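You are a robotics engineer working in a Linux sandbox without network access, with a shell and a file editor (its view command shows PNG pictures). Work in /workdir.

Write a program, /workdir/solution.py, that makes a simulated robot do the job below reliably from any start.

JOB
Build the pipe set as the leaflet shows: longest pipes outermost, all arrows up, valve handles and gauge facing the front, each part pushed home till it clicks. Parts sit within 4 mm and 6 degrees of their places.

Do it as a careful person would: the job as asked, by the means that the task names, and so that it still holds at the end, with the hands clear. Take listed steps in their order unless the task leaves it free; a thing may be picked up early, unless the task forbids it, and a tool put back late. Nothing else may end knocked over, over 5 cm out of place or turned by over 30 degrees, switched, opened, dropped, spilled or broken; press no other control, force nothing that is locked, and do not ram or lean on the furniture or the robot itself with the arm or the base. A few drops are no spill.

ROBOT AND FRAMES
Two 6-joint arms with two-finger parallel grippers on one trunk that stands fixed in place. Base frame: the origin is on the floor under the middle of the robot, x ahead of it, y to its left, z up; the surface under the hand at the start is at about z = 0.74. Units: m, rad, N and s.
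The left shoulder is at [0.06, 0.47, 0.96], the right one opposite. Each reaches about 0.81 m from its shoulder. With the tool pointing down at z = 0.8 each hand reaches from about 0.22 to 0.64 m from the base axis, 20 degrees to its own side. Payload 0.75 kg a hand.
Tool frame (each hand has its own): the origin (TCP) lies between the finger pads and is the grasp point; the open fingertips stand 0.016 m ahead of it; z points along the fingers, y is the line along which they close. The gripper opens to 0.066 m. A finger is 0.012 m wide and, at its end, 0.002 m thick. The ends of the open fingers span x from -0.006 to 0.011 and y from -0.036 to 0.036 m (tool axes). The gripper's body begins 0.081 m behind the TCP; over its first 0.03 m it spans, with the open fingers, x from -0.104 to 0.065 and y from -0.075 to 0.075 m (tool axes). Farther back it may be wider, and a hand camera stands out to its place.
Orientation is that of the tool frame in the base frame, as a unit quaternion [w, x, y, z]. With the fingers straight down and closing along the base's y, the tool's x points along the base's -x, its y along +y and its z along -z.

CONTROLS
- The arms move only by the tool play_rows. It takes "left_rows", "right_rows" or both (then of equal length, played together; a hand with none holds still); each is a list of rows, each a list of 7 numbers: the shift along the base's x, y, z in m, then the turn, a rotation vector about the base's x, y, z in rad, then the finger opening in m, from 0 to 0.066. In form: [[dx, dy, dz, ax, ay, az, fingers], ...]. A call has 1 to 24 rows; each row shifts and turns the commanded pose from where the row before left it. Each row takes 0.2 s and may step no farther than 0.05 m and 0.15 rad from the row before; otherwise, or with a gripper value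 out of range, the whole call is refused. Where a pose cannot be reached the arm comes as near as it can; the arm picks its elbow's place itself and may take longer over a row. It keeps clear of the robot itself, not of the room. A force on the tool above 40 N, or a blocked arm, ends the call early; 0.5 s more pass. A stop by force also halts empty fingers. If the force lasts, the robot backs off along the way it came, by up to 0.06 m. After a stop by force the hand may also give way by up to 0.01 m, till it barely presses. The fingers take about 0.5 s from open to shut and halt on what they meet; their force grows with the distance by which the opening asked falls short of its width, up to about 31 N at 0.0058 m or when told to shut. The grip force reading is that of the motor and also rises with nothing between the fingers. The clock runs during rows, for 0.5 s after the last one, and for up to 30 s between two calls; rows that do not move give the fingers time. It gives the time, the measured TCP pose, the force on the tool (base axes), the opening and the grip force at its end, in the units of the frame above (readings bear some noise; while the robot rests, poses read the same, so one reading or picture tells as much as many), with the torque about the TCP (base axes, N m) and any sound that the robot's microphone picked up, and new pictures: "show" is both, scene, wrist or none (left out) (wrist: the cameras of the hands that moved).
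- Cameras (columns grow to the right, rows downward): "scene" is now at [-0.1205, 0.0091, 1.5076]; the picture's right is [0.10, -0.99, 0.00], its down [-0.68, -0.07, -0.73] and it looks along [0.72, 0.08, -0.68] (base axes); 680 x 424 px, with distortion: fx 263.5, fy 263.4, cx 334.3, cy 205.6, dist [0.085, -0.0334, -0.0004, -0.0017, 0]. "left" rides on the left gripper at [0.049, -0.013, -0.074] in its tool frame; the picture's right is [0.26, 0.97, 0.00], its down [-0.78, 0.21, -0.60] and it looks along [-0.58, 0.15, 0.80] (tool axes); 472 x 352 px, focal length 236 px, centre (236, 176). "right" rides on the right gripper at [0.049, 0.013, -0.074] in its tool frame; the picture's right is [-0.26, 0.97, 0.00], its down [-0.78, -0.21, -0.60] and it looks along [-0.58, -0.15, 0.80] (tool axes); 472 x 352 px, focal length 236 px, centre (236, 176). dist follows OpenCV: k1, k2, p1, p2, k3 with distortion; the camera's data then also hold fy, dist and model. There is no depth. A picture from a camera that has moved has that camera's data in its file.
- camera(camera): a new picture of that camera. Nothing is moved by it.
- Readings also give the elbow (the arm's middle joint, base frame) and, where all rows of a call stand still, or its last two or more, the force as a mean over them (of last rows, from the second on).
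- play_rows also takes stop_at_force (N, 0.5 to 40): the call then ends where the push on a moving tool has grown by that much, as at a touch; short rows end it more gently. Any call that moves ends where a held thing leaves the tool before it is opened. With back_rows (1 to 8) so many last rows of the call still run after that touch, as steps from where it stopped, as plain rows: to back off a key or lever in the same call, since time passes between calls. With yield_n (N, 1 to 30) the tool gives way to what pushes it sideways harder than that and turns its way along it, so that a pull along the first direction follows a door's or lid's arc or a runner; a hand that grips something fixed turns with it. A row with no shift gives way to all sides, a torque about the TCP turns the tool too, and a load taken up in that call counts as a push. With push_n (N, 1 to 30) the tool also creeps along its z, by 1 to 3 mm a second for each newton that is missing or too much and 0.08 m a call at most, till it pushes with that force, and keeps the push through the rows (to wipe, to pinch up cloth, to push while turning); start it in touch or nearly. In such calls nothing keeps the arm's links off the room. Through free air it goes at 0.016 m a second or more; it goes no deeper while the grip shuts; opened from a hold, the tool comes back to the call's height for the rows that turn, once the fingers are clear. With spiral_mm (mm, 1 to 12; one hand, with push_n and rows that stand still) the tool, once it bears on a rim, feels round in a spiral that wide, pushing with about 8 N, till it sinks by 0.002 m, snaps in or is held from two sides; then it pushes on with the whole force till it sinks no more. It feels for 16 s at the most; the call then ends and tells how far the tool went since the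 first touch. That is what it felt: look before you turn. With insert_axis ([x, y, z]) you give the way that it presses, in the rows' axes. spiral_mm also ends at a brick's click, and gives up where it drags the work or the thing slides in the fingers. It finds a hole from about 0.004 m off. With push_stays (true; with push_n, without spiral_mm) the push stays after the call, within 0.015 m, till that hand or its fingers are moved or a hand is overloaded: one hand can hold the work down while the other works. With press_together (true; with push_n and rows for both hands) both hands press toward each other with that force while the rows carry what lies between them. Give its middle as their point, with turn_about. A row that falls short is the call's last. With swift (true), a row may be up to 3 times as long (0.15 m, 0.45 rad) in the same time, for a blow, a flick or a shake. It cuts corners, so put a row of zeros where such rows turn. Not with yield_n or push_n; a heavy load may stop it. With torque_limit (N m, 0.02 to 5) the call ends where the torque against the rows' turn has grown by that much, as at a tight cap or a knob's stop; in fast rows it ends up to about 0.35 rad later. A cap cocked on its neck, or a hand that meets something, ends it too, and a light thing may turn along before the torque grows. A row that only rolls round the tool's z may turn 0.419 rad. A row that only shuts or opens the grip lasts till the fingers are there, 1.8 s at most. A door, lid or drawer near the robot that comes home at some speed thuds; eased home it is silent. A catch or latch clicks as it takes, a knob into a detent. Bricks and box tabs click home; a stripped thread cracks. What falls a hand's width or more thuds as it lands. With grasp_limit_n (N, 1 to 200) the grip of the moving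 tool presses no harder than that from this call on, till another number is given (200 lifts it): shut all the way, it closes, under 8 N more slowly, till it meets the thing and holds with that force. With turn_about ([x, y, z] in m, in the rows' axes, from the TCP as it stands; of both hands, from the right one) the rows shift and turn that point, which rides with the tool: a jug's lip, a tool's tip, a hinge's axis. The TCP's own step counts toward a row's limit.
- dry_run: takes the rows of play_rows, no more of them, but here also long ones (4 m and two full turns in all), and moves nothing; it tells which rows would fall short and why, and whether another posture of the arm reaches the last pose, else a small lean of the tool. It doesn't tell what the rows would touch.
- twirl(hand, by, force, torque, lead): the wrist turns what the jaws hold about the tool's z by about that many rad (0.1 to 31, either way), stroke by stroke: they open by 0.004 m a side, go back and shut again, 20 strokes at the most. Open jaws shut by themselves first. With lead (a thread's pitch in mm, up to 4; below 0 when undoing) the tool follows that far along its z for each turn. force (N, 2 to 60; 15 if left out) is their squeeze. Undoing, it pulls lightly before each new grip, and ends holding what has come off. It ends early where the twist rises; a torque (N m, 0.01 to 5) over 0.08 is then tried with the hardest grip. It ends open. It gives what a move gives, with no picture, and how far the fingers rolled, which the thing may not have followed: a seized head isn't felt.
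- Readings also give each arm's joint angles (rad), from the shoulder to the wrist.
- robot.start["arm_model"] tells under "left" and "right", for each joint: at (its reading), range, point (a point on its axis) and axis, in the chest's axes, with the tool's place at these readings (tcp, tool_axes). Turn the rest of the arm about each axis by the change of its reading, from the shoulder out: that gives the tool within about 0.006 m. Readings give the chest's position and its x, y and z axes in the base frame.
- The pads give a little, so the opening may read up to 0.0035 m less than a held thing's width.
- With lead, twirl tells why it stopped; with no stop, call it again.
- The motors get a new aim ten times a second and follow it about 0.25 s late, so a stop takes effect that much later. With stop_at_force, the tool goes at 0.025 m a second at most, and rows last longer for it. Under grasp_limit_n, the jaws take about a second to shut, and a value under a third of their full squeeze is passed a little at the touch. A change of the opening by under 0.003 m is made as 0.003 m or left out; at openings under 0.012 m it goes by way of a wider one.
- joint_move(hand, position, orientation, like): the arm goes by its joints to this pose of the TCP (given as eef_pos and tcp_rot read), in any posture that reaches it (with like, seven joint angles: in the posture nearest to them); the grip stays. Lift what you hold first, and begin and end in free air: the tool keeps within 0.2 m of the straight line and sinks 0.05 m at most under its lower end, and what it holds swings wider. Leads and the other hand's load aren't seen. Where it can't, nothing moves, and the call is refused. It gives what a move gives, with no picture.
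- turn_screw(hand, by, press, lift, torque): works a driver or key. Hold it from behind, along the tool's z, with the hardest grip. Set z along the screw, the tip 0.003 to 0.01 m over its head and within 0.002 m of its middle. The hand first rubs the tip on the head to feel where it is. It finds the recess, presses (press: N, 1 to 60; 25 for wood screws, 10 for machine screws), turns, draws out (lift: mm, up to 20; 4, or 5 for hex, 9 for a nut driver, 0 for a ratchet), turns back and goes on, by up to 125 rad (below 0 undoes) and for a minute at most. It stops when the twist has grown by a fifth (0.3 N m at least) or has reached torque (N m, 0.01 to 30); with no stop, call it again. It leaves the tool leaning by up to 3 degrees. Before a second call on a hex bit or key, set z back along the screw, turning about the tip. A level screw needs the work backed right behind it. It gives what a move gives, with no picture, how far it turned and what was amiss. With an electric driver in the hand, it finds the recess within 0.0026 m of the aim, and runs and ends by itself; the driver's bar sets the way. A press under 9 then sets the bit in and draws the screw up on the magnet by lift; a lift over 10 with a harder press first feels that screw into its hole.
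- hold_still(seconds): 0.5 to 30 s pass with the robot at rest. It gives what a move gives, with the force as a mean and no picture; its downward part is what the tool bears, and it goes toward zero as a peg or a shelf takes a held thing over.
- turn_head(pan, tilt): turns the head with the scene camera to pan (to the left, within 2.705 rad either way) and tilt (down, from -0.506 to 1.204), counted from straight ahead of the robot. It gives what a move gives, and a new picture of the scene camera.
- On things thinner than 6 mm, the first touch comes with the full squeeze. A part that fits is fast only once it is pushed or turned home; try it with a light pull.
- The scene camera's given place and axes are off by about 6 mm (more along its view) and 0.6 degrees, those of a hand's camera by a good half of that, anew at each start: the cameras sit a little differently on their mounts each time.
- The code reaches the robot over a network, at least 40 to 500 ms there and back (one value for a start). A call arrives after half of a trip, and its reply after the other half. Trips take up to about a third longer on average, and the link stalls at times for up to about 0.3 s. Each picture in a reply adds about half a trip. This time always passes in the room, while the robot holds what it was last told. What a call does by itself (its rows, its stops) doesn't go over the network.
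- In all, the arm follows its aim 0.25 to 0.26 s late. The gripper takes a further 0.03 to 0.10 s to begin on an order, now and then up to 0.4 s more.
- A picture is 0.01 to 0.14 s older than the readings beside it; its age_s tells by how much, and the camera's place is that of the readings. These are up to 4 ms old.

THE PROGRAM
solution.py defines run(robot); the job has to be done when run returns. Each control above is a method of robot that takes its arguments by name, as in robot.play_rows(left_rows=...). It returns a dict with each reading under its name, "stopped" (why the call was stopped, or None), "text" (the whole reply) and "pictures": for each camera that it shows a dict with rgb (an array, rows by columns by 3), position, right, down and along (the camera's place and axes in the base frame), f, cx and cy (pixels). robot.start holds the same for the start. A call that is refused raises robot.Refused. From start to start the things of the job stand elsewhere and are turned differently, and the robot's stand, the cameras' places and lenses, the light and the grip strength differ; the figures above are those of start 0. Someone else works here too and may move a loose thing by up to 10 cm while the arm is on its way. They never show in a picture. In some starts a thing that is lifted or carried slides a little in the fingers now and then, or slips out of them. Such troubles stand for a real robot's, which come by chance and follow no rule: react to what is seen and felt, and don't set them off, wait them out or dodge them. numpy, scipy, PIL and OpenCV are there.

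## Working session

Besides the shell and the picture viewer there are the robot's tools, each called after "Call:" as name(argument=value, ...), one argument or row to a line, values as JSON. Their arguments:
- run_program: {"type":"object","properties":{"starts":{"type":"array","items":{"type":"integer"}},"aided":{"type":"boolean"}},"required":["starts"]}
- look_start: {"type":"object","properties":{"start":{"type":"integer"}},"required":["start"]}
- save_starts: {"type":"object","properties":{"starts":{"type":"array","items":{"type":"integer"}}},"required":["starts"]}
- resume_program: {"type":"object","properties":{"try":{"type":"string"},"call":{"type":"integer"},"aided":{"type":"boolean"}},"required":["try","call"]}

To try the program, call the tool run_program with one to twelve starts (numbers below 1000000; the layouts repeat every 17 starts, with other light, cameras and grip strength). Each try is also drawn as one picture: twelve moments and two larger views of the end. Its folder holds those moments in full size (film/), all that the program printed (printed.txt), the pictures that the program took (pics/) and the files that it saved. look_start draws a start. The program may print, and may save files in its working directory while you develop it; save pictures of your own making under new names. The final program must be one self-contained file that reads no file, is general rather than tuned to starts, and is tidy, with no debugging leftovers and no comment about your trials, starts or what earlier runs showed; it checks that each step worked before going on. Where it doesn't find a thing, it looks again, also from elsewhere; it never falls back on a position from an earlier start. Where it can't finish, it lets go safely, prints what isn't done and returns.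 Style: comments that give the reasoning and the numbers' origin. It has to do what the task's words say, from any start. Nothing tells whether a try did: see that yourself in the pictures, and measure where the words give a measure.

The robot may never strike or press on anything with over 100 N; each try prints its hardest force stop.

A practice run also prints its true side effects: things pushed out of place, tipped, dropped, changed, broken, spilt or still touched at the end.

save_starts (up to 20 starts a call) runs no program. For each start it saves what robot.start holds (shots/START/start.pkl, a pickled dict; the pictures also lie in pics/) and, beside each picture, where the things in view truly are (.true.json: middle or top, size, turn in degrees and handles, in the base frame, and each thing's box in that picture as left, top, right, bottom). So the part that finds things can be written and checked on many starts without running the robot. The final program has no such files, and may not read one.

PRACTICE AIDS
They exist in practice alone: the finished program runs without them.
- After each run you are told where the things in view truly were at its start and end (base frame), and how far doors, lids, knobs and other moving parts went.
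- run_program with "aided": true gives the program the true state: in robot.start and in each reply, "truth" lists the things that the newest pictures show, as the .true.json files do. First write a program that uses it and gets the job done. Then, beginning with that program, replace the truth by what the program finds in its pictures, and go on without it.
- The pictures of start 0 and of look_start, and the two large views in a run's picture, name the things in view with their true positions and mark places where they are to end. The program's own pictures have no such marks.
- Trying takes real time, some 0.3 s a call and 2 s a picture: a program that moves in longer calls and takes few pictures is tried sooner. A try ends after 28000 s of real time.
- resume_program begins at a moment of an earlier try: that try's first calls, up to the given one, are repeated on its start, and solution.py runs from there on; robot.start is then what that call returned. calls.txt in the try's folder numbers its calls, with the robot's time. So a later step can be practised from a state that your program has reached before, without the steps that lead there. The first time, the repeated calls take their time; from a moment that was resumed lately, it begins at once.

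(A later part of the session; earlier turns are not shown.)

```bash
cd /workdir && cat dev/s/p3_arms.py dev/s/p4_views.py
```

```text
# ----------------------------------------------------------------------------------------------
# The arms. Paths are planned in true joint angles and sent as rows that make up for the joints'
# offsets, sag and friction.
# ----------------------------------------------------------------------------------------------

WIDE = 0.066
# Fitted to where the joints come to rest after moves in free air. A joint stops short of its aim
# by its sag and by its band of friction; the second rows are per N m of the arm's own weight on it.
# The bands are taken on the low side, so that corrections close in rather than swing.
SAG = np.array([(0, -3, -3.5, -1, -0.5, 0), (0, -2.4, -1.2, -12.5, -11.6, -8.9)]) * 1e-3
BAND = np.array([(4.2, 1.5, 6, 1.5, 1, 3), (0, 1.35, 0, 2, 0, 0)]) * 1e-3
STIFFNESS = np.array([90, 205, 215, 40, 95, 20])  # N m / rad
# The most that is planned for one row: two thirds of the limits, which leaves room for the above.
ROW_SHIFT, ROW_TURN = 0.034, 0.11


class Trouble(Exception):
    """A step did not go as planned; the caller looks again and tries anew."""


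def from_quaternion(q):
    return Rotation.from_quat(np.roll(q, -1)).as_matrix()


def twist_between(A, B):
    """Shift and turn, in base axes, that take pose A to pose B."""
    return np.concatenate([B[..., :3, 3] - A[..., :3, 3],
                           rotvec(B[..., :3, :3] @ np.swapaxes(A[..., :3, :3], -1, -2))], -1)


def lag(side, q, going=0):
    """How far each joint's aim must lie from q, for joints that are going up (1), down (-1) or neither."""
    origins, axes, T = chain(side, q)
    # Rough masses of the upper arm, the forearm and the hand, and how many joints bear each.
    lumps = ((0.8, origins[1:3].mean(0), 2), (0.7, origins[2:4].mean(0), 3), (0.9, apply(T, (-0.015, 0, -0.12)), 6))
    weight = sum((np.cross(at - origins, -9.8 * mass * Z) * axes).sum(1) * (np.arange(6) < n) for mass, at, n in lumps)
    return SAG[0] + SAG[1] * weight + going * (BAND[0] + BAND[1] * abs(weight))


class Arm:
    def __init__(self, side, reply):
        self.side = side
        self.signs = np.array([-1, 1, 1, -1, 1, -1]) if side == "left" else np.ones(6)  # it reads mirrored
        self.errors = np.zeros(12)  # of the six joint readings, then of the camera's mount
        self.opening, self.held, self.palette = WIDE, None, Palette()
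        self.release = WIDE  # the opening that lets go of what it holds
        self.way_out = None  # while it is in a tight spot: the pose to which it backs off
        self.read(reply)
        picture = reply["pictures"][side]
        axes = rot(rotvec(np.column_stack([picture[k] for k in ("right", "down", "along")])))
        self.mount = inv(tool_pose(side, self.reading)) @ pose(picture["position"], axes)
        self.assume(self.reading + lag(side, self.q))

    def read(self, reply):
        q = np.delete(reply[self.side + "_joint angles"], 2) * self.signs
        T = pose(reply[self.side + "_eef_pos"], from_quaternion(reply[self.side + "_tcp_rot"]))
        # The angles are rounded to 1 mrad but the position to 0.1 mm, so that sharpens them.
        weight = 1 / np.repeat([1e-4, 1e-3, 5e-4], [3, 3, 6])
        A = np.vstack([jacobian(self.side, q), np.eye(6)]) * weight[:, None]
        b = np.r_[twist_between(tool_pose(self.side, q), T), np.zeros(6)] * weight
        self.reading = q + np.linalg.lstsq(A, b, rcond=None)[0]
        self.force = np.array(reply.get(self.side + "_mean force", reply[self.side + "_ft_force"]))
        self.torque = np.array(reply[self.side + "_torque"])
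        self.width = reply[self.side + "_gripper_width"]

    @property
    def q(self):
        return self.reading + self.errors[:6]

    @property
    def T(self):
        return tool_pose(self.side, self.q)

    def camera(self):
        """The camera's pose in the tool frame."""
        return moved(self.mount, self.errors[6:], self.mount[:3, 3])

    def assume(self, aim):
        """Take this as the motors' aim, from which the next rows count."""
        self.aim, self.bias, self.going = aim, np.zeros(6), np.zeros(6)

    def give(self, force, torque=(0, 0, 0), point=None):
        """How far the joints' aim must lie ahead for the tool to press that hard."""
        return jacobian(self.side, self.q, point).T @ np.r_[force, torque] / STIFFNESS

    def rows_to(self, aim):
        n = 1
        while True:
            T = tool_pose(self.side, np.linspace(self.aim, aim, n + 1))
            steps = twist_between(T[:-1], T[1:])
            if norm(steps[:, :3]).max() < 0.049 and norm(steps[:, 3:]).max() < 0.148:
                self.aim = aim
                return [[*map(float, step), self.opening] for step in steps]
            n += 1

    def rows_along(self, path, loads=0):
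        """Rows through the path's joint angles, each joint aimed ahead in the way that it is going."""
        rows, turned_at = [], self.q
        for q, load in zip(path, np.broadcast_to(loads, np.shape(path))):
            moves = abs(q - turned_at) > 0.7e-3
            self.going = np.where(moves, np.sign(q - turned_at), self.going)
            turned_at = np.where(moves, q, turned_at)
            rows += self.rows_to(q - self.errors[:6] + lag(self.side, q, self.going) + self.bias + load)
        return rows

    def learn(self, wanted):
        """Allow from now on for half of what a move in free air missed by."""
        self.bias = np.clip(self.bias + np.clip(0.5 * (wanted - self.q), -0.004, 0.004), -0.02, 0.02)

    def rest(self, n):
        return [[0, 0, 0, 0, 0, 0, self.opening]] * n

    def line(self, *poses):
        """Joint angles along straight lines from here through the poses."""
        T = [self.T]
        for B in poses:
            A, step = T[-1], twist_between(T[-1], B)
            share = np.linspace(0, 1, int(norm(step[:3]) / 0.005) + 3)[1:, None]
            T += list(moved(A, share * step, A[:3, 3]))
        Q = joints_for(self.side, np.array(T))
        if leeway(Q[1:]).min() < min(leeway(self.q), 0) - 0.12 or abs(np.diff(Q, axis=0)).max() > 0.6:
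            raise Trouble("the %s arm cannot reach along that line" % self.side)
        return Q


def paced(side, Q, row_shift=ROW_SHIFT):
    """One point of a finely divided joint path for each row, easing in and out."""
    T = tool_pose(side, Q)
    steps = twist_between(T[:-1], T[1:])
    rows = np.max([norm(steps[:, :3]) / row_shift, norm(steps[:, 3:]) / ROW_TURN,
                   abs(np.diff(Q, axis=0)).max(1) / 0.16], 0) + 1e-6
    done = np.r_[0, np.cumsum(rows)]
    n = int(np.ceil(done[-1])) + 2
    speed = np.minimum(np.minimum(np.arange(n), np.arange(n)[::-1]) + 1, 3)
    at = np.cumsum(speed) / speed.sum() * done[-1]
    return np.column_stack([np.interp(at, done, column) for column in Q.T])


class Rig:
    """The robot, with the state of both arms."""

    def __init__(self, robot):
        self.robot = robot
        self.arms = [Arm(side, robot.start) for side in SHOULDER]
        self.sounds = []

    def other(self, arm):
        return self.arms[arm is self.arms[0]]

    def note(self, reply):
        for arm in self.arms:
            arm.read(reply)
        if reply.get("heard"):
            self.sounds.append(reply["heard"])
            LOG('      heard', reply["heard"])  #D
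        return reply

    def play(self, rows, stop_is_trouble=True, **options):
        """Play rows ({arm: rows}) in as few calls as may be."""
        n = max(map(len, rows.values()))
        for part in np.array_split(np.arange(n), -(-n // 24)):
            sent = {arm.side + "_rows": (r + arm.rest(n - len(r)))[part[0]:part[-1] + 1] for arm, r in rows.items()}
            reply = self.note(self.robot.play_rows(**sent, **options))
            if reply["stopped"] or "short" in reply["text"] or "push_n" in options:
                # The robot has put its aim somewhere else; the motors' torques tell where.
                for arm in rows:
                    arm.assume(arm.reading + lag(arm.side, arm.q) - arm.give(arm.force, arm.torque))
                if stop_is_trouble:
                    raise Trouble(reply["stopped"] or "a row fell short")
        return reply

    def follow(self, paths):
        """Move through free air along paced paths ({arm: path})."""
        self.play({arm: arm.rows_along(path) + arm.rest(1) for arm, path in paths.items()})
        for arm, path in paths.items():
            arm.learn(path[-1])

    def straight(self, arm, *poses, speed=0.02):
        self.follow({arm: paced(arm.side, arm.line(*poses), speed)})

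    def settle(self, arm, goal):
        """Small moves, till the tool is about as near to its goal as friction allows."""
        for _ in range(3):
            if norm(goal[:3, 3] - arm.T[:3, 3]) < 1.2 * MM:
                return
            self.follow({arm: np.tile(arm.line(goal)[-1], (3, 1))})

    def relax(self, arm):
        """Aim the motors at where the joints are, so that the tool stops pressing."""
        arm.going = np.zeros(6)
        self.play({arm: arm.rows_along([arm.q]) + arm.rest(1)})

    def set_opening(self, arm, opening):
        arm.opening = float(np.clip(opening, 0, WIDE))
        self.play({arm: arm.rest(2)})

    def jump(self, arm, q):
        """A joint move. Unlike rows it names a pose outright, so the aim is known exactly after it."""
        aim = q - arm.errors[:6] + lag(arm.side, q)
        T = tool_pose(arm.side, aim)
        self.note(self.robot.joint_move(
            hand=arm.side, position=T[:3, 3].tolist(), like=np.insert(aim * arm.signs, 2, 0).tolist(),
            orientation=np.roll(Rotation.from_matrix(T[:3, :3]).as_quat(), 1).tolist()))
        arm.assume(aim)

    def pictures(self, *arms):
        """Views of these arms' cameras, all from the same moment."""
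        reply = self.play({arm: arm.rest(1) for arm in arms}, show="wrist")
        return [View(reply["pictures"][arm.side], arm, self.other(arm)) for arm in arms]
# ----------------------------------------------------------------------------------------------
# Pictures of the hand cameras, and the calibration of both arms from them.
# ----------------------------------------------------------------------------------------------

TABLE_Z = 0.74
LINK = [rod((0, 0, -20), (0, 0, 320), 30, ROBOT)]
# How far off the joint readings, then the camera's place and axes on the hand, are expected to be.
ARM_ERRORS = np.r_[np.array([2, 1, 1, 5, 2, 2]) * DEG, np.array([4, 2, 4]) * MM, [0.005] * 3]


# The looks of each material, from pictures in various light: log red / green, log blue / green and
# log brightness; then their spread in saturation, hue and brightness.
LOOKS = np.array([(0, 0, 0, 0.035, 0.028, 0.3), (0.25, -0.335, 4.55, 0.055, 0.028, 0.3),
                  (-0.005, 0.02, 5.05, 0.028, 0.024, 0.3), (0.49, -0.42, 4.25, 0.14, 0.06, 0.38),
                  (0.9, -0.045, 4.45, 0.2, 0.05, 0.3), (-0.31, 0.52, 4.5, 0.15, 0.06, 0.3),
                  (0.19, -0.76, 4.4, 0.17, 0.06, 0.45), (-0.04, 0.055, 4.5, 0.025, 0.022, 0.25),
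                  (0, 0, 3.0, 0.25, 0.25, 0.35), (0, 0, 3.75, 0.03, 0.03, 0.22)])


class Palette:
    """Tells materials by their colour in one camera.

    The fingers are a neutral black and always in view, so they show the cast of the light. The
    table's colour is whatever most of the table shows.
    """

    def __init__(self):
        self.fingers, self.tables = [], []

    def features(self, colour):
        colour = colour * (32 / np.mean(self.fingers, 0)).astype(np.float32)
        red, green, blue = np.moveaxis(np.log(colour + 12), -1, 0)
        return np.stack([red - green, blue - green, np.log(colour.mean(-1) + 12)], -1)

    def learn(self, view):
        colour, rays = view.blocks(8).reshape(-1, 3), view.rays(view.grid(8).reshape(-1, 2))
        which = cast(view.eye, rays, view.robot)[2]
        fingers = colour[(which == 0) | (which == 1)]
        self.fingers.append(fingers[fingers.sum(1) <= np.median(fingers.sum(1))].mean(0))
        spot = view.eye + rays * (TABLE_Z - view.eye[2]) / np.minimum(rays[:, 2:], -1e-3)
        self.tables.append(colour[(which < 0) & (abs(spot[:, 0] - 0.42) < 0.15) & (abs(spot[:, 1]) < 0.55)])
        table = self.features(np.vstack(self.tables[:12]))
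        for _ in range(3):
            off = norm(table[:, :2] - np.median(table[:, :2], 0))
            table = table[off <= np.quantile(off, 0.65)]
        self.looks = LOOKS.astype(np.float32)
        self.looks[TABLE, :3] = np.median(table, 0)

    def likeness(self, colour):
        """For each colour, the chance of each material; the last is anything else."""
        a, b, light = np.moveaxis(self.features(colour)[..., None, :] - self.looks[:, :3], -1, 0)
        hue, spreads = np.arctan2(self.looks[:, 1], self.looks[:, 0]), self.looks[:, 3:].T
        far = (((a * np.cos(hue) + b * np.sin(hue)) / spreads[0]) ** 2
               + ((b * np.cos(hue) - a * np.sin(hue)) / spreads[1]) ** 2 + (light / spreads[2]) ** 2)
        chance = np.insert((1 + far / 7) ** -5 / spreads.prod(0), OTHER, 4, -1)  # a bell with long tails
        return chance / chance.sum(-1, keepdims=True)


def robot_solids(side, q, width):
    """An arm as (solids, pose) pairs, for casting rays."""
    joints, _, T = chain(side, q)
    links = [(LINK, pose(joints[k], along(joints[k + 1] - joints[k]))) for k in (1, 2)]
    return [(FINGERS[0], T @ pose(-Y * width / 2)), (FINGERS[1], T @ pose(Y * width / 2)), (HAND_SOLIDS, T), *links]


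class View:
    """A picture, with how both arms stood when it was taken."""

    def __init__(self, picture, arm, other):
        self.rgb, self.f = picture["rgb"], picture["f"]
        self.size = np.array(self.rgb.shape[1::-1])
        self.middle = np.array([picture["cx"], picture["cy"]]) - 0.5  # pixel centres at whole numbers
        self.arm, self.stood = arm, {a: (a.reading, a.width) for a in (arm, other)}
        self.shift = np.zeros(6)  # what its own hand is off by beyond that, about the camera
        self.place()
        arm.palette.learn(self)

    def place(self):
        """Work out the poses of the camera and the arms from their errors as they are known now."""
        q = {arm: reading + arm.errors[:6] for arm, (reading, _) in self.stood.items()}
        self.tools = {arm: tool_pose(arm.side, q[arm]) for arm in q}
        off = moved(np.eye(4), self.shift, apply(self.tools[self.arm], self.arm.camera()[:3, 3]))
        self.robot = [(solids, off @ T if arm is self.arm else T)
                      for arm in q for solids, T in robot_solids(arm.side, q[arm], self.stood[arm][1])]
        tool = self.tools[self.arm] = off @ self.tools[self.arm]
        self.T = tool @ self.arm.camera()  # finer than the picture's own data, which are rounded to 1 mm
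        # How the camera shifts and turns with each of its arm's errors.
        self.response = np.hstack([jacobian(self.arm.side, q[self.arm], self.eye), np.kron(np.eye(2), tool[:3, :3])])

    @property
    def eye(self):
        return self.T[:3, 3]

    def project(self, points):
        """Pixels of points; those behind the camera fall far outside the picture."""
        p = (points - self.eye) @ self.T[:3, :3]
        return np.where(p[..., 2:] > 0.02, p[..., :2] / np.maximum(p[..., 2:], 0.02) * self.f + self.middle, -999)

    def rays(self, pixels):
        return unit(np.insert((pixels - self.middle) / self.f, 2, 1, -1)) @ self.T[:3, :3].T

    def inside(self, pixels, margin=0):
        return ((pixels >= margin) & (pixels <= self.size - 1 - margin)).all(-1)

    def grid(self, step):
        """The middles of square blocks of that many pixels, by row and column."""
        return np.stack(np.meshgrid(*(np.arange(n // step) for n in self.size)), -1) * step + (step - 1) / 2

    def blocks(self, step):
        """The mean colour of those blocks."""
        return cv2.resize(self.rgb, tuple(self.size // step), interpolation=cv2.INTER_AREA).astype(np.float32)

    def robot_mask(self):
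        """The pixels that show the robot, with a margin."""
        pixels = self.grid(4)
        hit = cast(self.eye, self.rays(pixels.reshape(-1, 2)), self.robot)[2] >= 0
        wide = cv2.dilate(hit.reshape(pixels.shape[:2]).astype(np.uint8), np.ones((3, 3)))
        return cv2.resize(wide, tuple(self.size), interpolation=cv2.INTER_NEAREST) > 0


def matched_rays(views):
    """Rows: the numbers of two views, and the rays (camera axes) in which both see one feature."""
    sift, features, rows = cv2.SIFT_create(contrastThreshold=0.02, enable_precise_upscale=True), [], []
    for view in views:
        grey = cv2.cvtColor(view.rgb, cv2.COLOR_RGB2GRAY)
        spots, looks = sift.detectAndCompute(grey, (~view.robot_mask()).astype(np.uint8))
        looks = np.ones((0, 128)) if looks is None else looks
        rays = np.insert((np.reshape([s.pt for s in spots], (-1, 2)) - view.middle) / view.f, 2, 1, 1)
        features.append((rays, unit(np.sqrt(looks))))
    for a, b in itertools.combinations([k for k, (rays, _) in enumerate(features) if len(rays) > 12], 2):
        alike = features[a][1] @ features[b][1].T
        best, gap = alike.argmax(1), 1 - np.partition(alike, -2, 1)[:, -2:]
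        sure = (gap[:, 1] < 0.64 * gap[:, 0]) & (alike.argmax(0)[best] == np.arange(len(best)))
        A, B = features[a][0][sure], features[b][0][best[sure]]
        if len(A) >= 12:
            good = cv2.findEssentialMat(A[:, :2], B[:, :2], np.eye(3), cv2.RANSAC, 0.99, 1 / views[a].f, 200)[1]
            if good is not None and good.sum() >= max(12, 0.3 * len(A)):
                rows.append(np.c_[np.tile([a, b], (len(A), 1)), A, B][good[:, 0] > 0])
    if not rows:
        raise Trouble("the pictures have nothing in common")
    return np.vstack(rows)


def calibrate(arms, views):
    """Find the arms' errors for which the rays to the same feature meet.

    Returns the information matrix of the errors, in units of ARM_ERRORS.
    """
    rows = matched_rays(views)
    a, b = rows[:, :2].T.astype(int)
    _, pair, count = np.unique(a * len(views) + b, return_inverse=True, return_counts=True)
    noise = 0.3 * np.sqrt(1 + count[pair] / 6)  # pixels; the matches of one pair share their errors
    for scale in (20, 10, 5, 3, 2, 1, 0.7, 0.7, 0.7):
        T, response = np.array([v.T for v in views]), np.array([error_response(arms, v) for v in views])
        A, B = (T[a, :3, :3] @ rows[:, 2:5, None])[..., 0], (T[b, :3, :3] @ rows[:, 5:, None])[..., 0]
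        base = T[b, :3, 3] - T[a, :3, 3]
        across, by_a, by_b = np.cross(A, B), np.cross(B, base), np.cross(base, A)
        per_pixel = np.hypot(*(norm((g[:, None] @ T[k, :3, :2])[:, 0]) for g, k in ((by_a, a), (by_b, b)))) / views[0].f
        miss = (base * across).sum(1) / per_pixel
        # The scale of the base line drops out of a miss in pixels, hence the term along it.
        by_base = across - unit(base) * (unit(base) * across).sum(1)[:, None]
        J = (np.c_[-by_base, np.cross(A, by_a)][:, None] @ response[a]
             + np.c_[by_base, np.cross(B, by_b)][:, None] @ response[b])[:, 0] / per_pixel[:, None]
        weight = 1 / (noise * max(1, scale / 2)) ** 2 / (1 + (miss / scale) ** 2)
        known = (J.T * weight) @ J + np.eye(24)
        so_far = np.concatenate([arm.errors / ARM_ERRORS for arm in arms])
        correct(arms, views, -np.linalg.solve(known, J.T @ (weight * miss) + so_far))
    return known


def error_response(arms, view):
    """How a camera moves with the errors of both arms, in units of ARM_ERRORS."""
    return np.hstack([view.response * ARM_ERRORS * (arm is view.arm) for arm in arms])


def correct(arms, views, change):
    for arm, part in zip(arms, change.reshape(2, 12)):
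        arm.errors = arm.errors + part * ARM_ERRORS
    for view in views:
        view.place()
```

```bash
cd /workdir && cat dev/s/p5_fit.py dev/s/p6_find.py
```

```text
# ----------------------------------------------------------------------------------------------
# Things, and fitting their poses to the edges in pictures.
# ----------------------------------------------------------------------------------------------

@dataclass(eq=False)
class Thing:
    name: str
    shape: Shape
    key: int = WOOD           # the colour by which it is looked for
    front: bool = False       # whether its turn about its own z matters
    flat: bool = False        # whether it always lies flat on the table
    local: np.ndarray = None  # the pose in the parent's frame; None while it is not known
    parent: object = None     # the arm that holds it or the thing that it sits in; None: the base
    clues: np.ndarray = None  # what pictures have told so far of which way round it is

    @property
    def middle(self):
        return self.shape.centre if self.shape else 0.4 * X

    def frame(self, view=None):
        """The parent's pose, now or when that picture was taken."""
        if isinstance(self.parent, Arm):
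            return view.tools[self.parent] if view else self.parent.T
        return self.parent.pose(view) if self.parent else np.eye(4)

    def pose(self, view=None):
        return self.frame(view) @ self.local

    def centre(self, view=None):
        return apply(self.pose(view), self.middle)

    def lineage(self):
        return [self] + (self.parent.lineage() if isinstance(self.parent, Thing) else [])

    def attach(self, parent, T=None):
        """Give it another parent, where it is or at the pose T."""
        T = self.pose() if T is None else T
        self.parent = parent
        self.local = inv(self.frame()) @ T


def outline(view, wanted, scene, gap=3):
    """Where the edges of the wanted things should show, about gap pixels apart.

    Gives their points, pixels and normals in the picture, the materials behind and before the
    normals, and the index of their thing in wanted. The rest of the scene may hide them.
    """
    found = [np.zeros((0, 7))]
    for k, thing in enumerate(wanted):
        T, centre = thing.pose(view), thing.centre(view)
        step = gap * norm(centre - view.eye) / view.f
        if angle_between(centre - view.eye, view.T[:3, 2]) < 0.9 + thing.shape.radius / norm(centre - view.eye):
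            points, tangents = map(np.vstack, zip(*(s.edges(apply(inv(T), view.eye), step) for s in thing.shape.solids)))
            found.append(np.c_[apply(T, points), tangents @ T[:3, :3].T, np.full(len(points), k)])
    found = np.vstack(found)
    found = found[view.inside(view.project(found[:, :3]), 3)]
    points, owner, pixels = found[:, :3], found[:, 6].astype(int), view.project(found[:, :3])
    normals = unit(view.project(points + 1e-4 * found[:, 3:6]) - pixels) @ [[0, 1], [-1, 0]]
    # Two rays to each side tell whether this is an edge between two fields of some width.
    solids = [(t.shape.solids, t.pose(view)) for t in [*wanted, *(t for t in scene if t not in wanted)]]
    beside = np.concatenate([pixels + shift * normals for shift in (-0.2, 0.2, -1.2, 1.2)])
    hits = [x.reshape(4, -1) for x in cast(view.eye, view.rays(beside), solids + view.robot)]
    flip = hits[0][1] < hits[0][0]
    normals[flip] *= -1
    depth, material, which = (np.where(flip, x[[1, 0, 3, 2]], x) for x in hits)
    distance, drop = norm(points - view.eye), depth[1] - depth[0]
    good = ((abs(depth[0] - distance) < 2 * MM + 0.012 * distance) & ((material[0] != material[1]) | (drop > 6 * MM))
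            & ((which[0] == owner) | (which[1] == owner) & (drop < 2 * MM)) & (material[:2] == material[2:]).all(0))
    return points[good], pixels[good], normals[good], material[0, good], material[1, good], owner[good]


def edges_near(view, pixels, normals, inner, outer, reach):
    """The three best edges along each normal: how far off each is, and how well it suits (0 to 1)."""
    steps = np.arange(-reach - 2, reach + 3)
    at, image = pixels[:, None] + steps[:, None] * normals[:, None], view.rgb.astype(np.float32)
    tangents = normals[:, None, ::-1] * [1, -1]
    left, mid, right = (cv2.remap(image, (at + k * tangents).astype(np.float32), None, cv2.INTER_LINEAR,
                                  borderMode=cv2.BORDER_REPLICATE) for k in (-1, 0, 1))
    colour = (left + mid + right) / 3
    slope, aslant = norm(colour[:, 2:] - colour[:, :-2]), norm(left - right)[:, 1:-1]
    before, here, after = slope[:, :-2], slope[:, 1:-1], slope[:, 2:]
    offset = steps[2:-2] + 0.5 * (before - after) / np.minimum(before - 2 * here + after, -1e-3)
    strength = np.maximum(here - aslant[:, 1:-1], 0) ** 2 * ((here > before) & (here >= after))
    # The colours should go over from the one material to the other.
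    seen = view.arm.palette.likeness(colour)
    lead = (np.take_along_axis(seen, inner[:, None, None], 2) - np.take_along_axis(seen, outer[:, None, None], 2))[..., 0]
    change = np.clip((lead[:, :-4] + lead[:, 1:-3] - lead[:, 3:-1] - lead[:, 4:]) / 3, 0, 1)
    faint = 2 + 0.1 * colour[:, 2:-2].mean(-1)  # contrast counts in proportion to the brightness
    suits = strength / (strength + faint ** 2) * np.where(inner[:, None] == outer[:, None], 0.15, 0.04 + change)
    best = np.argsort(-suits, 1)[:, :3]
    return np.take_along_axis(offset, best, 1), np.take_along_axis(suits, best, 1)


def leave(shift, turn):
    """How far off a pose may be, in mm and degrees: one number for all axes, or one for each."""
    return np.r_[np.ones(3) * shift * MM, np.ones(3) * turn * DEG]


VIEW_SLACK = leave(0.5, 0.1)  # what is left of a camera's error after calibration


def fit(views, free, scene, reach=8, slack=None, known=None):
    """Move the free things ({thing: leave, in the parent's axes}) till their edges match the views.

    Each camera may shift a little; one that is given a slack of its own ({view: leave}) stays
    shifted. Given what is known of the arms' errors, those are corrected as well, and known is
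    updated. Returns for each thing that moves the number of edge points that were found where
    they should be, and the number that should show.
    """
    wanted, arms = [t for t in scene if any(a in free for a in t.lineage())], sorted(views[0].stood, key=lambda a: a.side)
    first = {t: 6 * k for k, t in enumerate(free)}
    own, errors = 6 * len(free), 24 * (known is not None)
    total, tally, slack = np.zeros(own + errors), {}, slack or {}
    for reach in (reach, 4) if reach > 4 else (reach,):
        seen = []
        for view in views:
            points, pixels, normals, inner, outer, owner = outline(view, wanted, scene)
            if not len(points):
                continue
            # How far an edge moves along its normal when its point moves.
            p = (points - view.eye) @ view.T[:3, :3]
            pull = np.c_[normals, -(normals * p[:, :2]).sum(1) / p[:, 2]] * view.f / p[:, 2:] @ view.T[:3, :3].T
            camera = -np.c_[pull, np.cross(points - view.eye, pull)]
            camera[np.array([t.parent is view.arm for t in wanted])[owner]] = 0  # what it holds moves with it
            J = np.zeros((len(points), own + errors))
            for k, thing in enumerate(wanted):
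                for mover in (a for a in thing.lineage() if a in free):
                    i, R = owner == k, mover.frame(view)[:3, :3]
                    J[i, first[mover]:first[mover] + 6] = np.c_[
                        pull[i] @ R, np.cross(points[i] - mover.centre(view), pull[i]) @ R] * free[mover]
            if errors:
                J[:, own:] = camera @ error_response(arms, view)
            seen.append((view, slack.get(view, VIEW_SLACK), J, camera, owner, inner != outer,
                         *edges_near(view, pixels, normals, inner, outer, reach)))
        prior = np.eye(own + errors)
        if errors:
            prior[own:, own:] = known
        step, shifts, tally = np.zeros(own + errors), np.zeros((len(seen), 6)), np.zeros((len(wanted), 2))
        for blur in [*np.geomspace(reach / 1.5, 0.7, 9), 0.7, 0.7]:
            H, g, backs = prior.copy(), -prior @ total, []
            tally[:] = 0
            for (view, scale, J, camera, owner, clear, offset, suits), shift in zip(seen, shifts):
                C = camera * scale
                miss = offset - (J @ step + C @ shift)[:, None]
                share = suits * np.exp(-0.5 * (miss / blur) ** 2)
                share /= share.sum(1, keepdims=True) + 0.06
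                # Neighbouring points err alike, so each counts as if it were good to two blurs only.
                weight, target = share.sum(1) / (2 * blur) ** 2, (share * offset).sum(1) / (2 * blur) ** 2
                # The camera's own shift is eliminated here and worked out again below.
                loose, link = np.linalg.inv((C.T * weight) @ C + np.eye(6)), (C.T * weight) @ J
                drag = C.T @ target - view.shift * scale / (scale ** 2 + 1e-12)
                H += (J.T * weight) @ J - link.T @ loose @ link
                g += J.T @ target - link.T @ loose @ drag
                backs.append((loose, link, drag))
                np.add.at(tally, owner, np.c_[share.sum(1) * clear, clear])
            step = np.linalg.solve(H, g)
            shifts = [loose @ (drag - link @ step) for loose, link, drag in backs]
        total += step
        for (view, scale, *_), shift in zip(seen, shifts):
            if view in slack:
                view.shift = view.shift + shift * scale
                view.place()
        for thing, k in first.items():
            thing.local = moved(thing.local, step[k:k + 6] * free[thing], apply(thing.local, thing.middle))
        if errors:
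            correct(arms, views, step[own:])
    if errors:
        known[:] = np.linalg.inv(np.linalg.inv(H)[own:, own:])
    return dict(zip(wanted, tally))
# ----------------------------------------------------------------------------------------------
# Finding things. A guess at a pose is rated by how much better the colours in the pictures are
# explained with the thing there than without it.
# ----------------------------------------------------------------------------------------------

# How often a material (row) looks like another (column): tapes and labels bear white signs, white
# turns grey in the shade, and a bore shows the material of its wall.
LOOKS_LIKE = np.eye(OTHER + 1, dtype=np.float32) + 0.02
LOOKS_LIKE[[RED, BLUE, WHITE, GREY, COPPER], [WHITE, WHITE, GREY, WHITE, WOOD]] = 0.15
LOOKS_LIKE[[GREY, WHITE, YELLOW], ROBOT] = 0.15, 0.06, 0.1
LOOKS_LIKE[BORE, TABLE + 1:] = 0.5


class Evidence:
    """Pictures at half size, with the depth and the fitness of the known scene in each pixel."""

    def __init__(self, views, table, scene):
        self.views, self.table = views, table
        self.seen, self.fitness, self.depth, self.shown = [], [], [], []
        for view in views:
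            likeness = view.arm.palette.likeness(view.blocks(2))
            fitness = np.log(likeness @ LOOKS_LIKE.T)
            rays = view.rays(view.grid(2))
            depth = (table.local[:3, 3] - view.eye) @ table.local[:3, 2] / np.minimum(rays @ table.local[:3, 2], -1e-3)
            depth[view.robot_mask()[::2, ::2]] = 0
            # Walls, the floor and the leaflet make wide fields that are not table; nothing there needs explaining.
            seen = likeness.argmax(-1).astype(np.uint8)
            wide = (int(0.04 * view.f / max(view.eye[2] - TABLE_Z - 0.1, 0.06)),) * 2
            strange, bare = (cv2.blur((m & (depth > 0)).astype(np.float32), wide)
                             for m in (~np.isin(seen, (TABLE, WOOD)), seen == TABLE))
            backdrop = cv2.dilate(((strange > 0.7) & (bare < 0.04)).astype(np.uint8), np.ones(wide)) > 0
            fitness[..., OTHER] = fitness[..., TABLE:OTHER].max(-1)
            self.seen.append(seen)
            self.fitness.append(fitness.astype(np.float16))
            self.depth.append(depth.astype(np.float32))
            self.shown.append(np.where(backdrop, OTHER, TABLE).astype(np.uint8))
        for thing in scene:
            self.add(thing)

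    def add(self, thing):
        for view, depth, shown in zip(self.views, self.depth, self.shown):
            T = thing.pose(view)
            corners = view.project(apply(T, thing.shape.points[::7])) / 2
            (left, top), (right, bottom) = np.clip([corners.min(0) - 3, corners.max(0) + 4], 0, 999).astype(int)
            window = np.s_[top:bottom, left:right]
            rays = view.rays(view.grid(2)[window])
            far, material, _ = cast(view.eye, rays.reshape(-1, 3), [(thing.shape.solids, T)])
            nearer = far.reshape(rays.shape[:2]) < np.minimum(depth[window], 5)
            depth[window][nearer], shown[window][nearer] = far[nearer.ravel()], material[nearer.ravel()]

    def look_up(self, k, points):
        """Row and column of points in picture k, and whether nothing known hides them there."""
        view = self.views[k]
        pixels = view.project(points)
        column, row = np.moveaxis(np.clip((pixels + 0.5) // 2, 0, view.size // 2 - 1).astype(int), -1, 0)
        return (row, column), view.inside(pixels) & (norm(points - view.eye) < self.depth[k][row, column] + 2 * MM)

    def spots(self, colours, radius):
        """Places where the pictures agree on those colours and no known thing has them."""
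        odd = [np.isin(seen, colours) & (depth > 0) & (shown != OTHER)
               & (cv2.dilate(np.isin(shown, colours).astype(np.uint8), np.ones((5, 5))) == 0)
               for seen, depth, shown in zip(self.seen, self.depth, self.shown)]
        heights, points = TABLE_Z + np.arange(0, 0.13, 0.005), []
        for view, mask in zip(self.views, odd):
            pixels = view.grid(2)[cv2.medianBlur(mask.astype(np.uint8), 3) > 0]
            rays = view.rays(pixels[RNG.permutation(thinned(np.c_[pixels, 0 * pixels[:, 0]], radius / 3e-3))[:150]])
            points.append(view.eye + rays[:, None] * ((heights - view.eye[2]) / np.minimum(rays[:, 2:], -1e-3))[..., None])
        points = np.vstack(points)
        votes = -9.0 * ((abs(points[..., 0] - 0.42) > 0.35) | (abs(points[..., 1]) > 0.64))
        for k, mask in enumerate(odd):
            at, visible = self.look_up(k, points)
            votes += visible * (mask[at] - 2 * (self.seen[k][at] == TABLE) - ((self.seen[k][at] == WOOD) & (WOOD not in colours)))
        good = votes.max(1) >= 2
        points, votes, spots = points[good, votes.argmax(1)[good]], votes.max(1)[good], []
        near, free = norm(points[:, None] - points) < radius, np.ones(len(points), bool)
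        while free.any() and len(spots) < 16:
            group = near[((near @ (votes * free)) * free).argmax()] & free
            spots.append(np.average(points[group], 0, votes[group]))
            free &= ~group & (norm(points - spots[-1]) > 1.3 * radius)
        return spots

    def best_views(self, spot):
        """The nearest pictures that show the spot and what is around it."""
        around = spot + 0.02 * np.vstack([X, Y, -X, -Y, Z, 0.3 * Z])
        worth = np.array([self.look_up(k, around)[1].mean() / norm(spot - v.eye) for k, v in enumerate(self.views)])
        return np.argsort(-worth)[:np.clip(np.count_nonzero(worth), 1, 7)]

    def rate(self, shape, poses, pictures, count=100):
        """The gain for each pose, summed over the shape's surface in mm^2, in a typical picture."""
        some = np.linspace(0, len(shape.points) - 1, count).astype(int)
        points, materials = apply(poses, shape.points[some]), shape.materials[some]
        normals, gain = shape.normals[some] @ np.swapaxes(poses[:, :3, :3], 1, 2), 0
        for k in pictures:
            at, visible = self.look_up(k, points)
            facing = np.maximum((unit(self.views[k].eye - points) * normals).sum(-1), 0) * visible
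            gain += (facing * (self.fitness[k][(*at, materials)] - self.fitness[k][(*at, self.shown[k][at])])).sum(1)
        lowest = apply(inv(self.table.local), points.reshape(-1, 3))[:, 2].reshape(-1, count).min(1)
        likely = np.interp(lowest, np.array([-15, -5, 18, 26]) * MM, [0.3, 1, 1, 0.5])
        return gain * likely / (len(pictures) + 1) / count * shape.area

    def climb(self, thing, T, pictures):
        """Improve a guess by random steps that get smaller."""
        freedom = leave([30, 30, 0], [0, 0, 15]) if thing.flat else leave(4, 7)
        for size in np.geomspace(1, 0.15, 12 if thing.flat else 6):
            steps = np.vstack([np.zeros(6), RNG.normal(size=(40, 6)) * freedom * size])
            poses = moved(T, steps, apply(T, thing.shape.centre))
            T = poses[self.rate(thing.shape, poses, pictures, 300 if thing.flat else 100).argmax()]
        return T

    def guesses(self, thing, colours, spots):
        """The best poses that put a piece of the thing in those colours on one of the spots, with their pictures."""
        shape, found = thing.shape, []
        keys = shape.points[np.isin(shape.materials, colours)]
        keys = np.array([k.mean(0) for k in np.array_split(keys[keys[:, 2].argsort()], 1 + 2 * (len(colours) > 1))])
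        turns = spin(2, spread(2 * np.pi, 15 * DEG))
        rolls = turns[::3] if thing.front else np.eye(3)[None]
        lying = (turns[:, None] @ spin(0, np.pi / 2) @ rolls).reshape(-1, 3, 3)
        for R in (turns[:12], turns[12:]) if thing.flat else (rolls, lying):
            rated = []
            for spot, pictures in spots:
                poses = np.vstack([pose(spot - R @ key, R) for key in keys])
                if thing.flat:
                    poses[:, 2, 3] = 0
                    poses = self.table.local @ poses
                gains = self.rate(shape, poses, pictures)
                rated.append((gains.max(), poses[gains.argmax()], pictures))
            found += sorted(rated, key=lambda guess: -guess[0])[:4]
        return [(thing, self.climb(thing, T, pictures), pictures) for _, T, pictures in found]


PLAIN = 0.03  # blank faces measure less than this, printed ones twice as much or more


def busyness(view, thing, local, scene):
    """How much the brightness changes along the thing's z where its signs should be, if at that pose.

    Gives the weighted sum and the sum of the weights.
    """
    T = thing.frame(view) @ local
    points = apply(T, thing.shape.signs)
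    near = cast(view.eye, unit(points - view.eye), [(thing.shape.solids, T)] + view.robot
                + [(t.shape.solids, t.pose(view)) for t in scene if t is not thing])[0]
    facing = (unit(view.eye - points) * (thing.shape.sign_normals @ T[:3, :3].T)).sum(1)
    good = (abs(near - norm(points - view.eye)) < MM) & (facing > 0.4) & view.inside(view.project(points), 3)
    if good.sum() < 4:
        return 0, 0
    above, below = (cv2.remap(view.rgb.astype(np.float32), view.project(points[None, good] + step * T[:3, 2])
                              .astype(np.float32), None, cv2.INTER_LINEAR)[0].sum(1) for step in (MM, -MM))
    weight = (0.2 * facing / near)[good] ** 4
    return abs(above - below) / (above + below + 30) @ weight, weight.sum()


def agreement(view, thing, poses, scene):
    """How well the colours round a thing are explained, pixel by pixel, with it at each of the poses."""
    radius = 1.1 * thing.shape.radius * view.f / norm(thing.centre(view) - view.eye)
    step = np.ceil(radius / 40)
    around = np.mgrid[-radius:radius:step, -radius:radius:step].reshape(2, -1).T
    pixels = (view.project(thing.centre(view)) + around[norm(around) < radius]).round().astype(int)
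    pixels = pixels[view.inside(pixels)]
    fitness = np.log(view.arm.palette.likeness(view.rgb[pixels[:, 1], pixels[:, 0]].astype(np.float32)) @ LOOKS_LIKE.T)
    rays = view.rays(pixels)
    depth, material, _ = cast(view.eye, rays, [(t.shape.solids, t.pose(view)) for t in scene if t is not thing] + view.robot)
    hits = [cast(view.eye, rays, [(thing.shape.solids, thing.frame(view) @ local)]) for local in poses]
    shown = [np.where(far < depth, its, material) for far, its, _ in hits]
    return fitness[np.arange(len(rays)), shown].sum(1) * step ** 2


def turn_right_way(views, thing, scene):
    """Some parts have much the same outline both ways round; their arrows, dial or handle tell which it is."""
    if thing.shape.flip is None:
        return
    poses = [thing.local, thing.local @ thing.shape.flip]
    if thing.clues is None:
        # A dial that lies face down is not seen at all, and then the plain back has to tell.
        thing.clues = np.array([(0.5 * PLAIN, 0.5)] * 2)
    for view in views:
        if thing.shape.signs is None:
            thing.clues[:, 0] += agreement(view, thing, poses, scene)
        else:
            thing.clues += [busyness(view, thing, local, scene) for local in poses]
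    worth = thing.clues[:, 0] / thing.clues[:, 1]
    if thing.shape.signs is not None:
        worth *= [1 + (T[2, 2] > 0.9) for T in thing.frame() @ poses]  # things seldom stand on their heads
    LOG('      way round', thing.name, (worth * 100 if thing.shape.signs is not None else worth[0] - worth[1]), 'FLIPPED' * int(worth[1] > worth[0]))  #D
    if worth[1] > worth[0]:
        thing.local, thing.clues = poses[1], thing.clues[::-1]


def best_twin(views, thing, scene, reach=6):
    """Fit the thing as it is, as each of its twins and upright, and keep the best."""
    starts, tried = [thing.local @ twin for twin in (np.eye(4), *thing.shape.twins)], []
    ups = [np.sign(T[2, 2]) * (abs(T[2, 2]) > 0.55) for T in starts]  # what is not lying stands straight
    for T, up in [*zip(starts, ups)] + [(starts[0], 1)] * (1 not in ups):
        thing.local = moved(T, np.r_[0, 0, 0, turn_between(T[:3, 2], up * Z)], apply(T, thing.middle))
        freedom = leave([8, 8, 0], [0, 0, 3]) if thing.flat else leave(4, [1, 1, 10] if up else 8)
        tried.append((support(fit(views, {thing: freedom}, scene, reach)[thing]) + 0.1 * up, thing.local))
    thing.local = max(tried, key=lambda t: t[0])[1]


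def support(tally):
    """The share of a thing's edges that were found; a few points alone don't count for much."""
    return tally[0] / (tally[1] + 12)


def find(views, table, scene, missing):
    """Look for the missing things, best guess first; each that is found explains its pixels."""
    evidence, found, refuted = Evidence(views, table, scene), [], {t: [np.zeros(3)] for t in missing}
    # First the wooden things, then the parts by their key colours, then by any colour, as the key may be hidden.
    for flat, colours in ((True, ()),) * 2 + ((False, ()),) * 2 + ((False, (WHITE, COPPER, RED, BLUE, YELLOW, GREY)),) * 2:
        sought = {t: (colours or (t.key,), 0.09 if flat else 0.017) for t in missing if t.flat == flat and t not in found}
        spots = {kind: [(s, evidence.best_views(s)) for s in evidence.spots(*kind)] for kind in set(sought.values())}
        guesses = [guess for t, kind in sought.items() for guess in evidence.guesses(
            t, kind[0], [spot for spot in spots[kind] if (norm(refuted[t] - spot[0]) < 0.03).sum() < 3])]
        while guesses:
            gains = [evidence.rate(t.shape, T[None], pictures, 400)[0] / t.shape.area for t, T, pictures in guesses]
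            best = np.argmax([g * t.shape.area for g, (t, _, _) in zip(gains, guesses)])
            thing, T, pictures = guesses.pop(best)
            if gains[best] < 0.06:
                continue
            thing.attach(table, T)
            known = [*scene, *found, thing]
            best_twin([views[k] for k in pictures], thing, known, 12 if flat else 6)
            share = support(fit(views, {thing: leave([4, 4, 0], [0, 0, 2]) if flat else leave(2, 2)}, known, 4)[thing])
            # Things neither sink into the table nor hover; that tells long pipes from short ones in the stand.
            lowest = apply(thing.local, thing.shape.points)[:, 2].min()
            if share > (0.6 if flat else 0.48) and -8 * MM < lowest < 24 * MM:
                found.append(thing)
                thing.clues = None
                turn_right_way(views, thing, known)
                evidence.add(thing)
                guesses = [guess for guess in guesses if guess[0] is not thing]
            else:
                LOG('      reject', thing.name, thing.centre() / MM, gains[best], share, lowest / MM) if share > .42 else 0  #D
                refuted[thing].append(thing.centre())
                thing.local = None
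```

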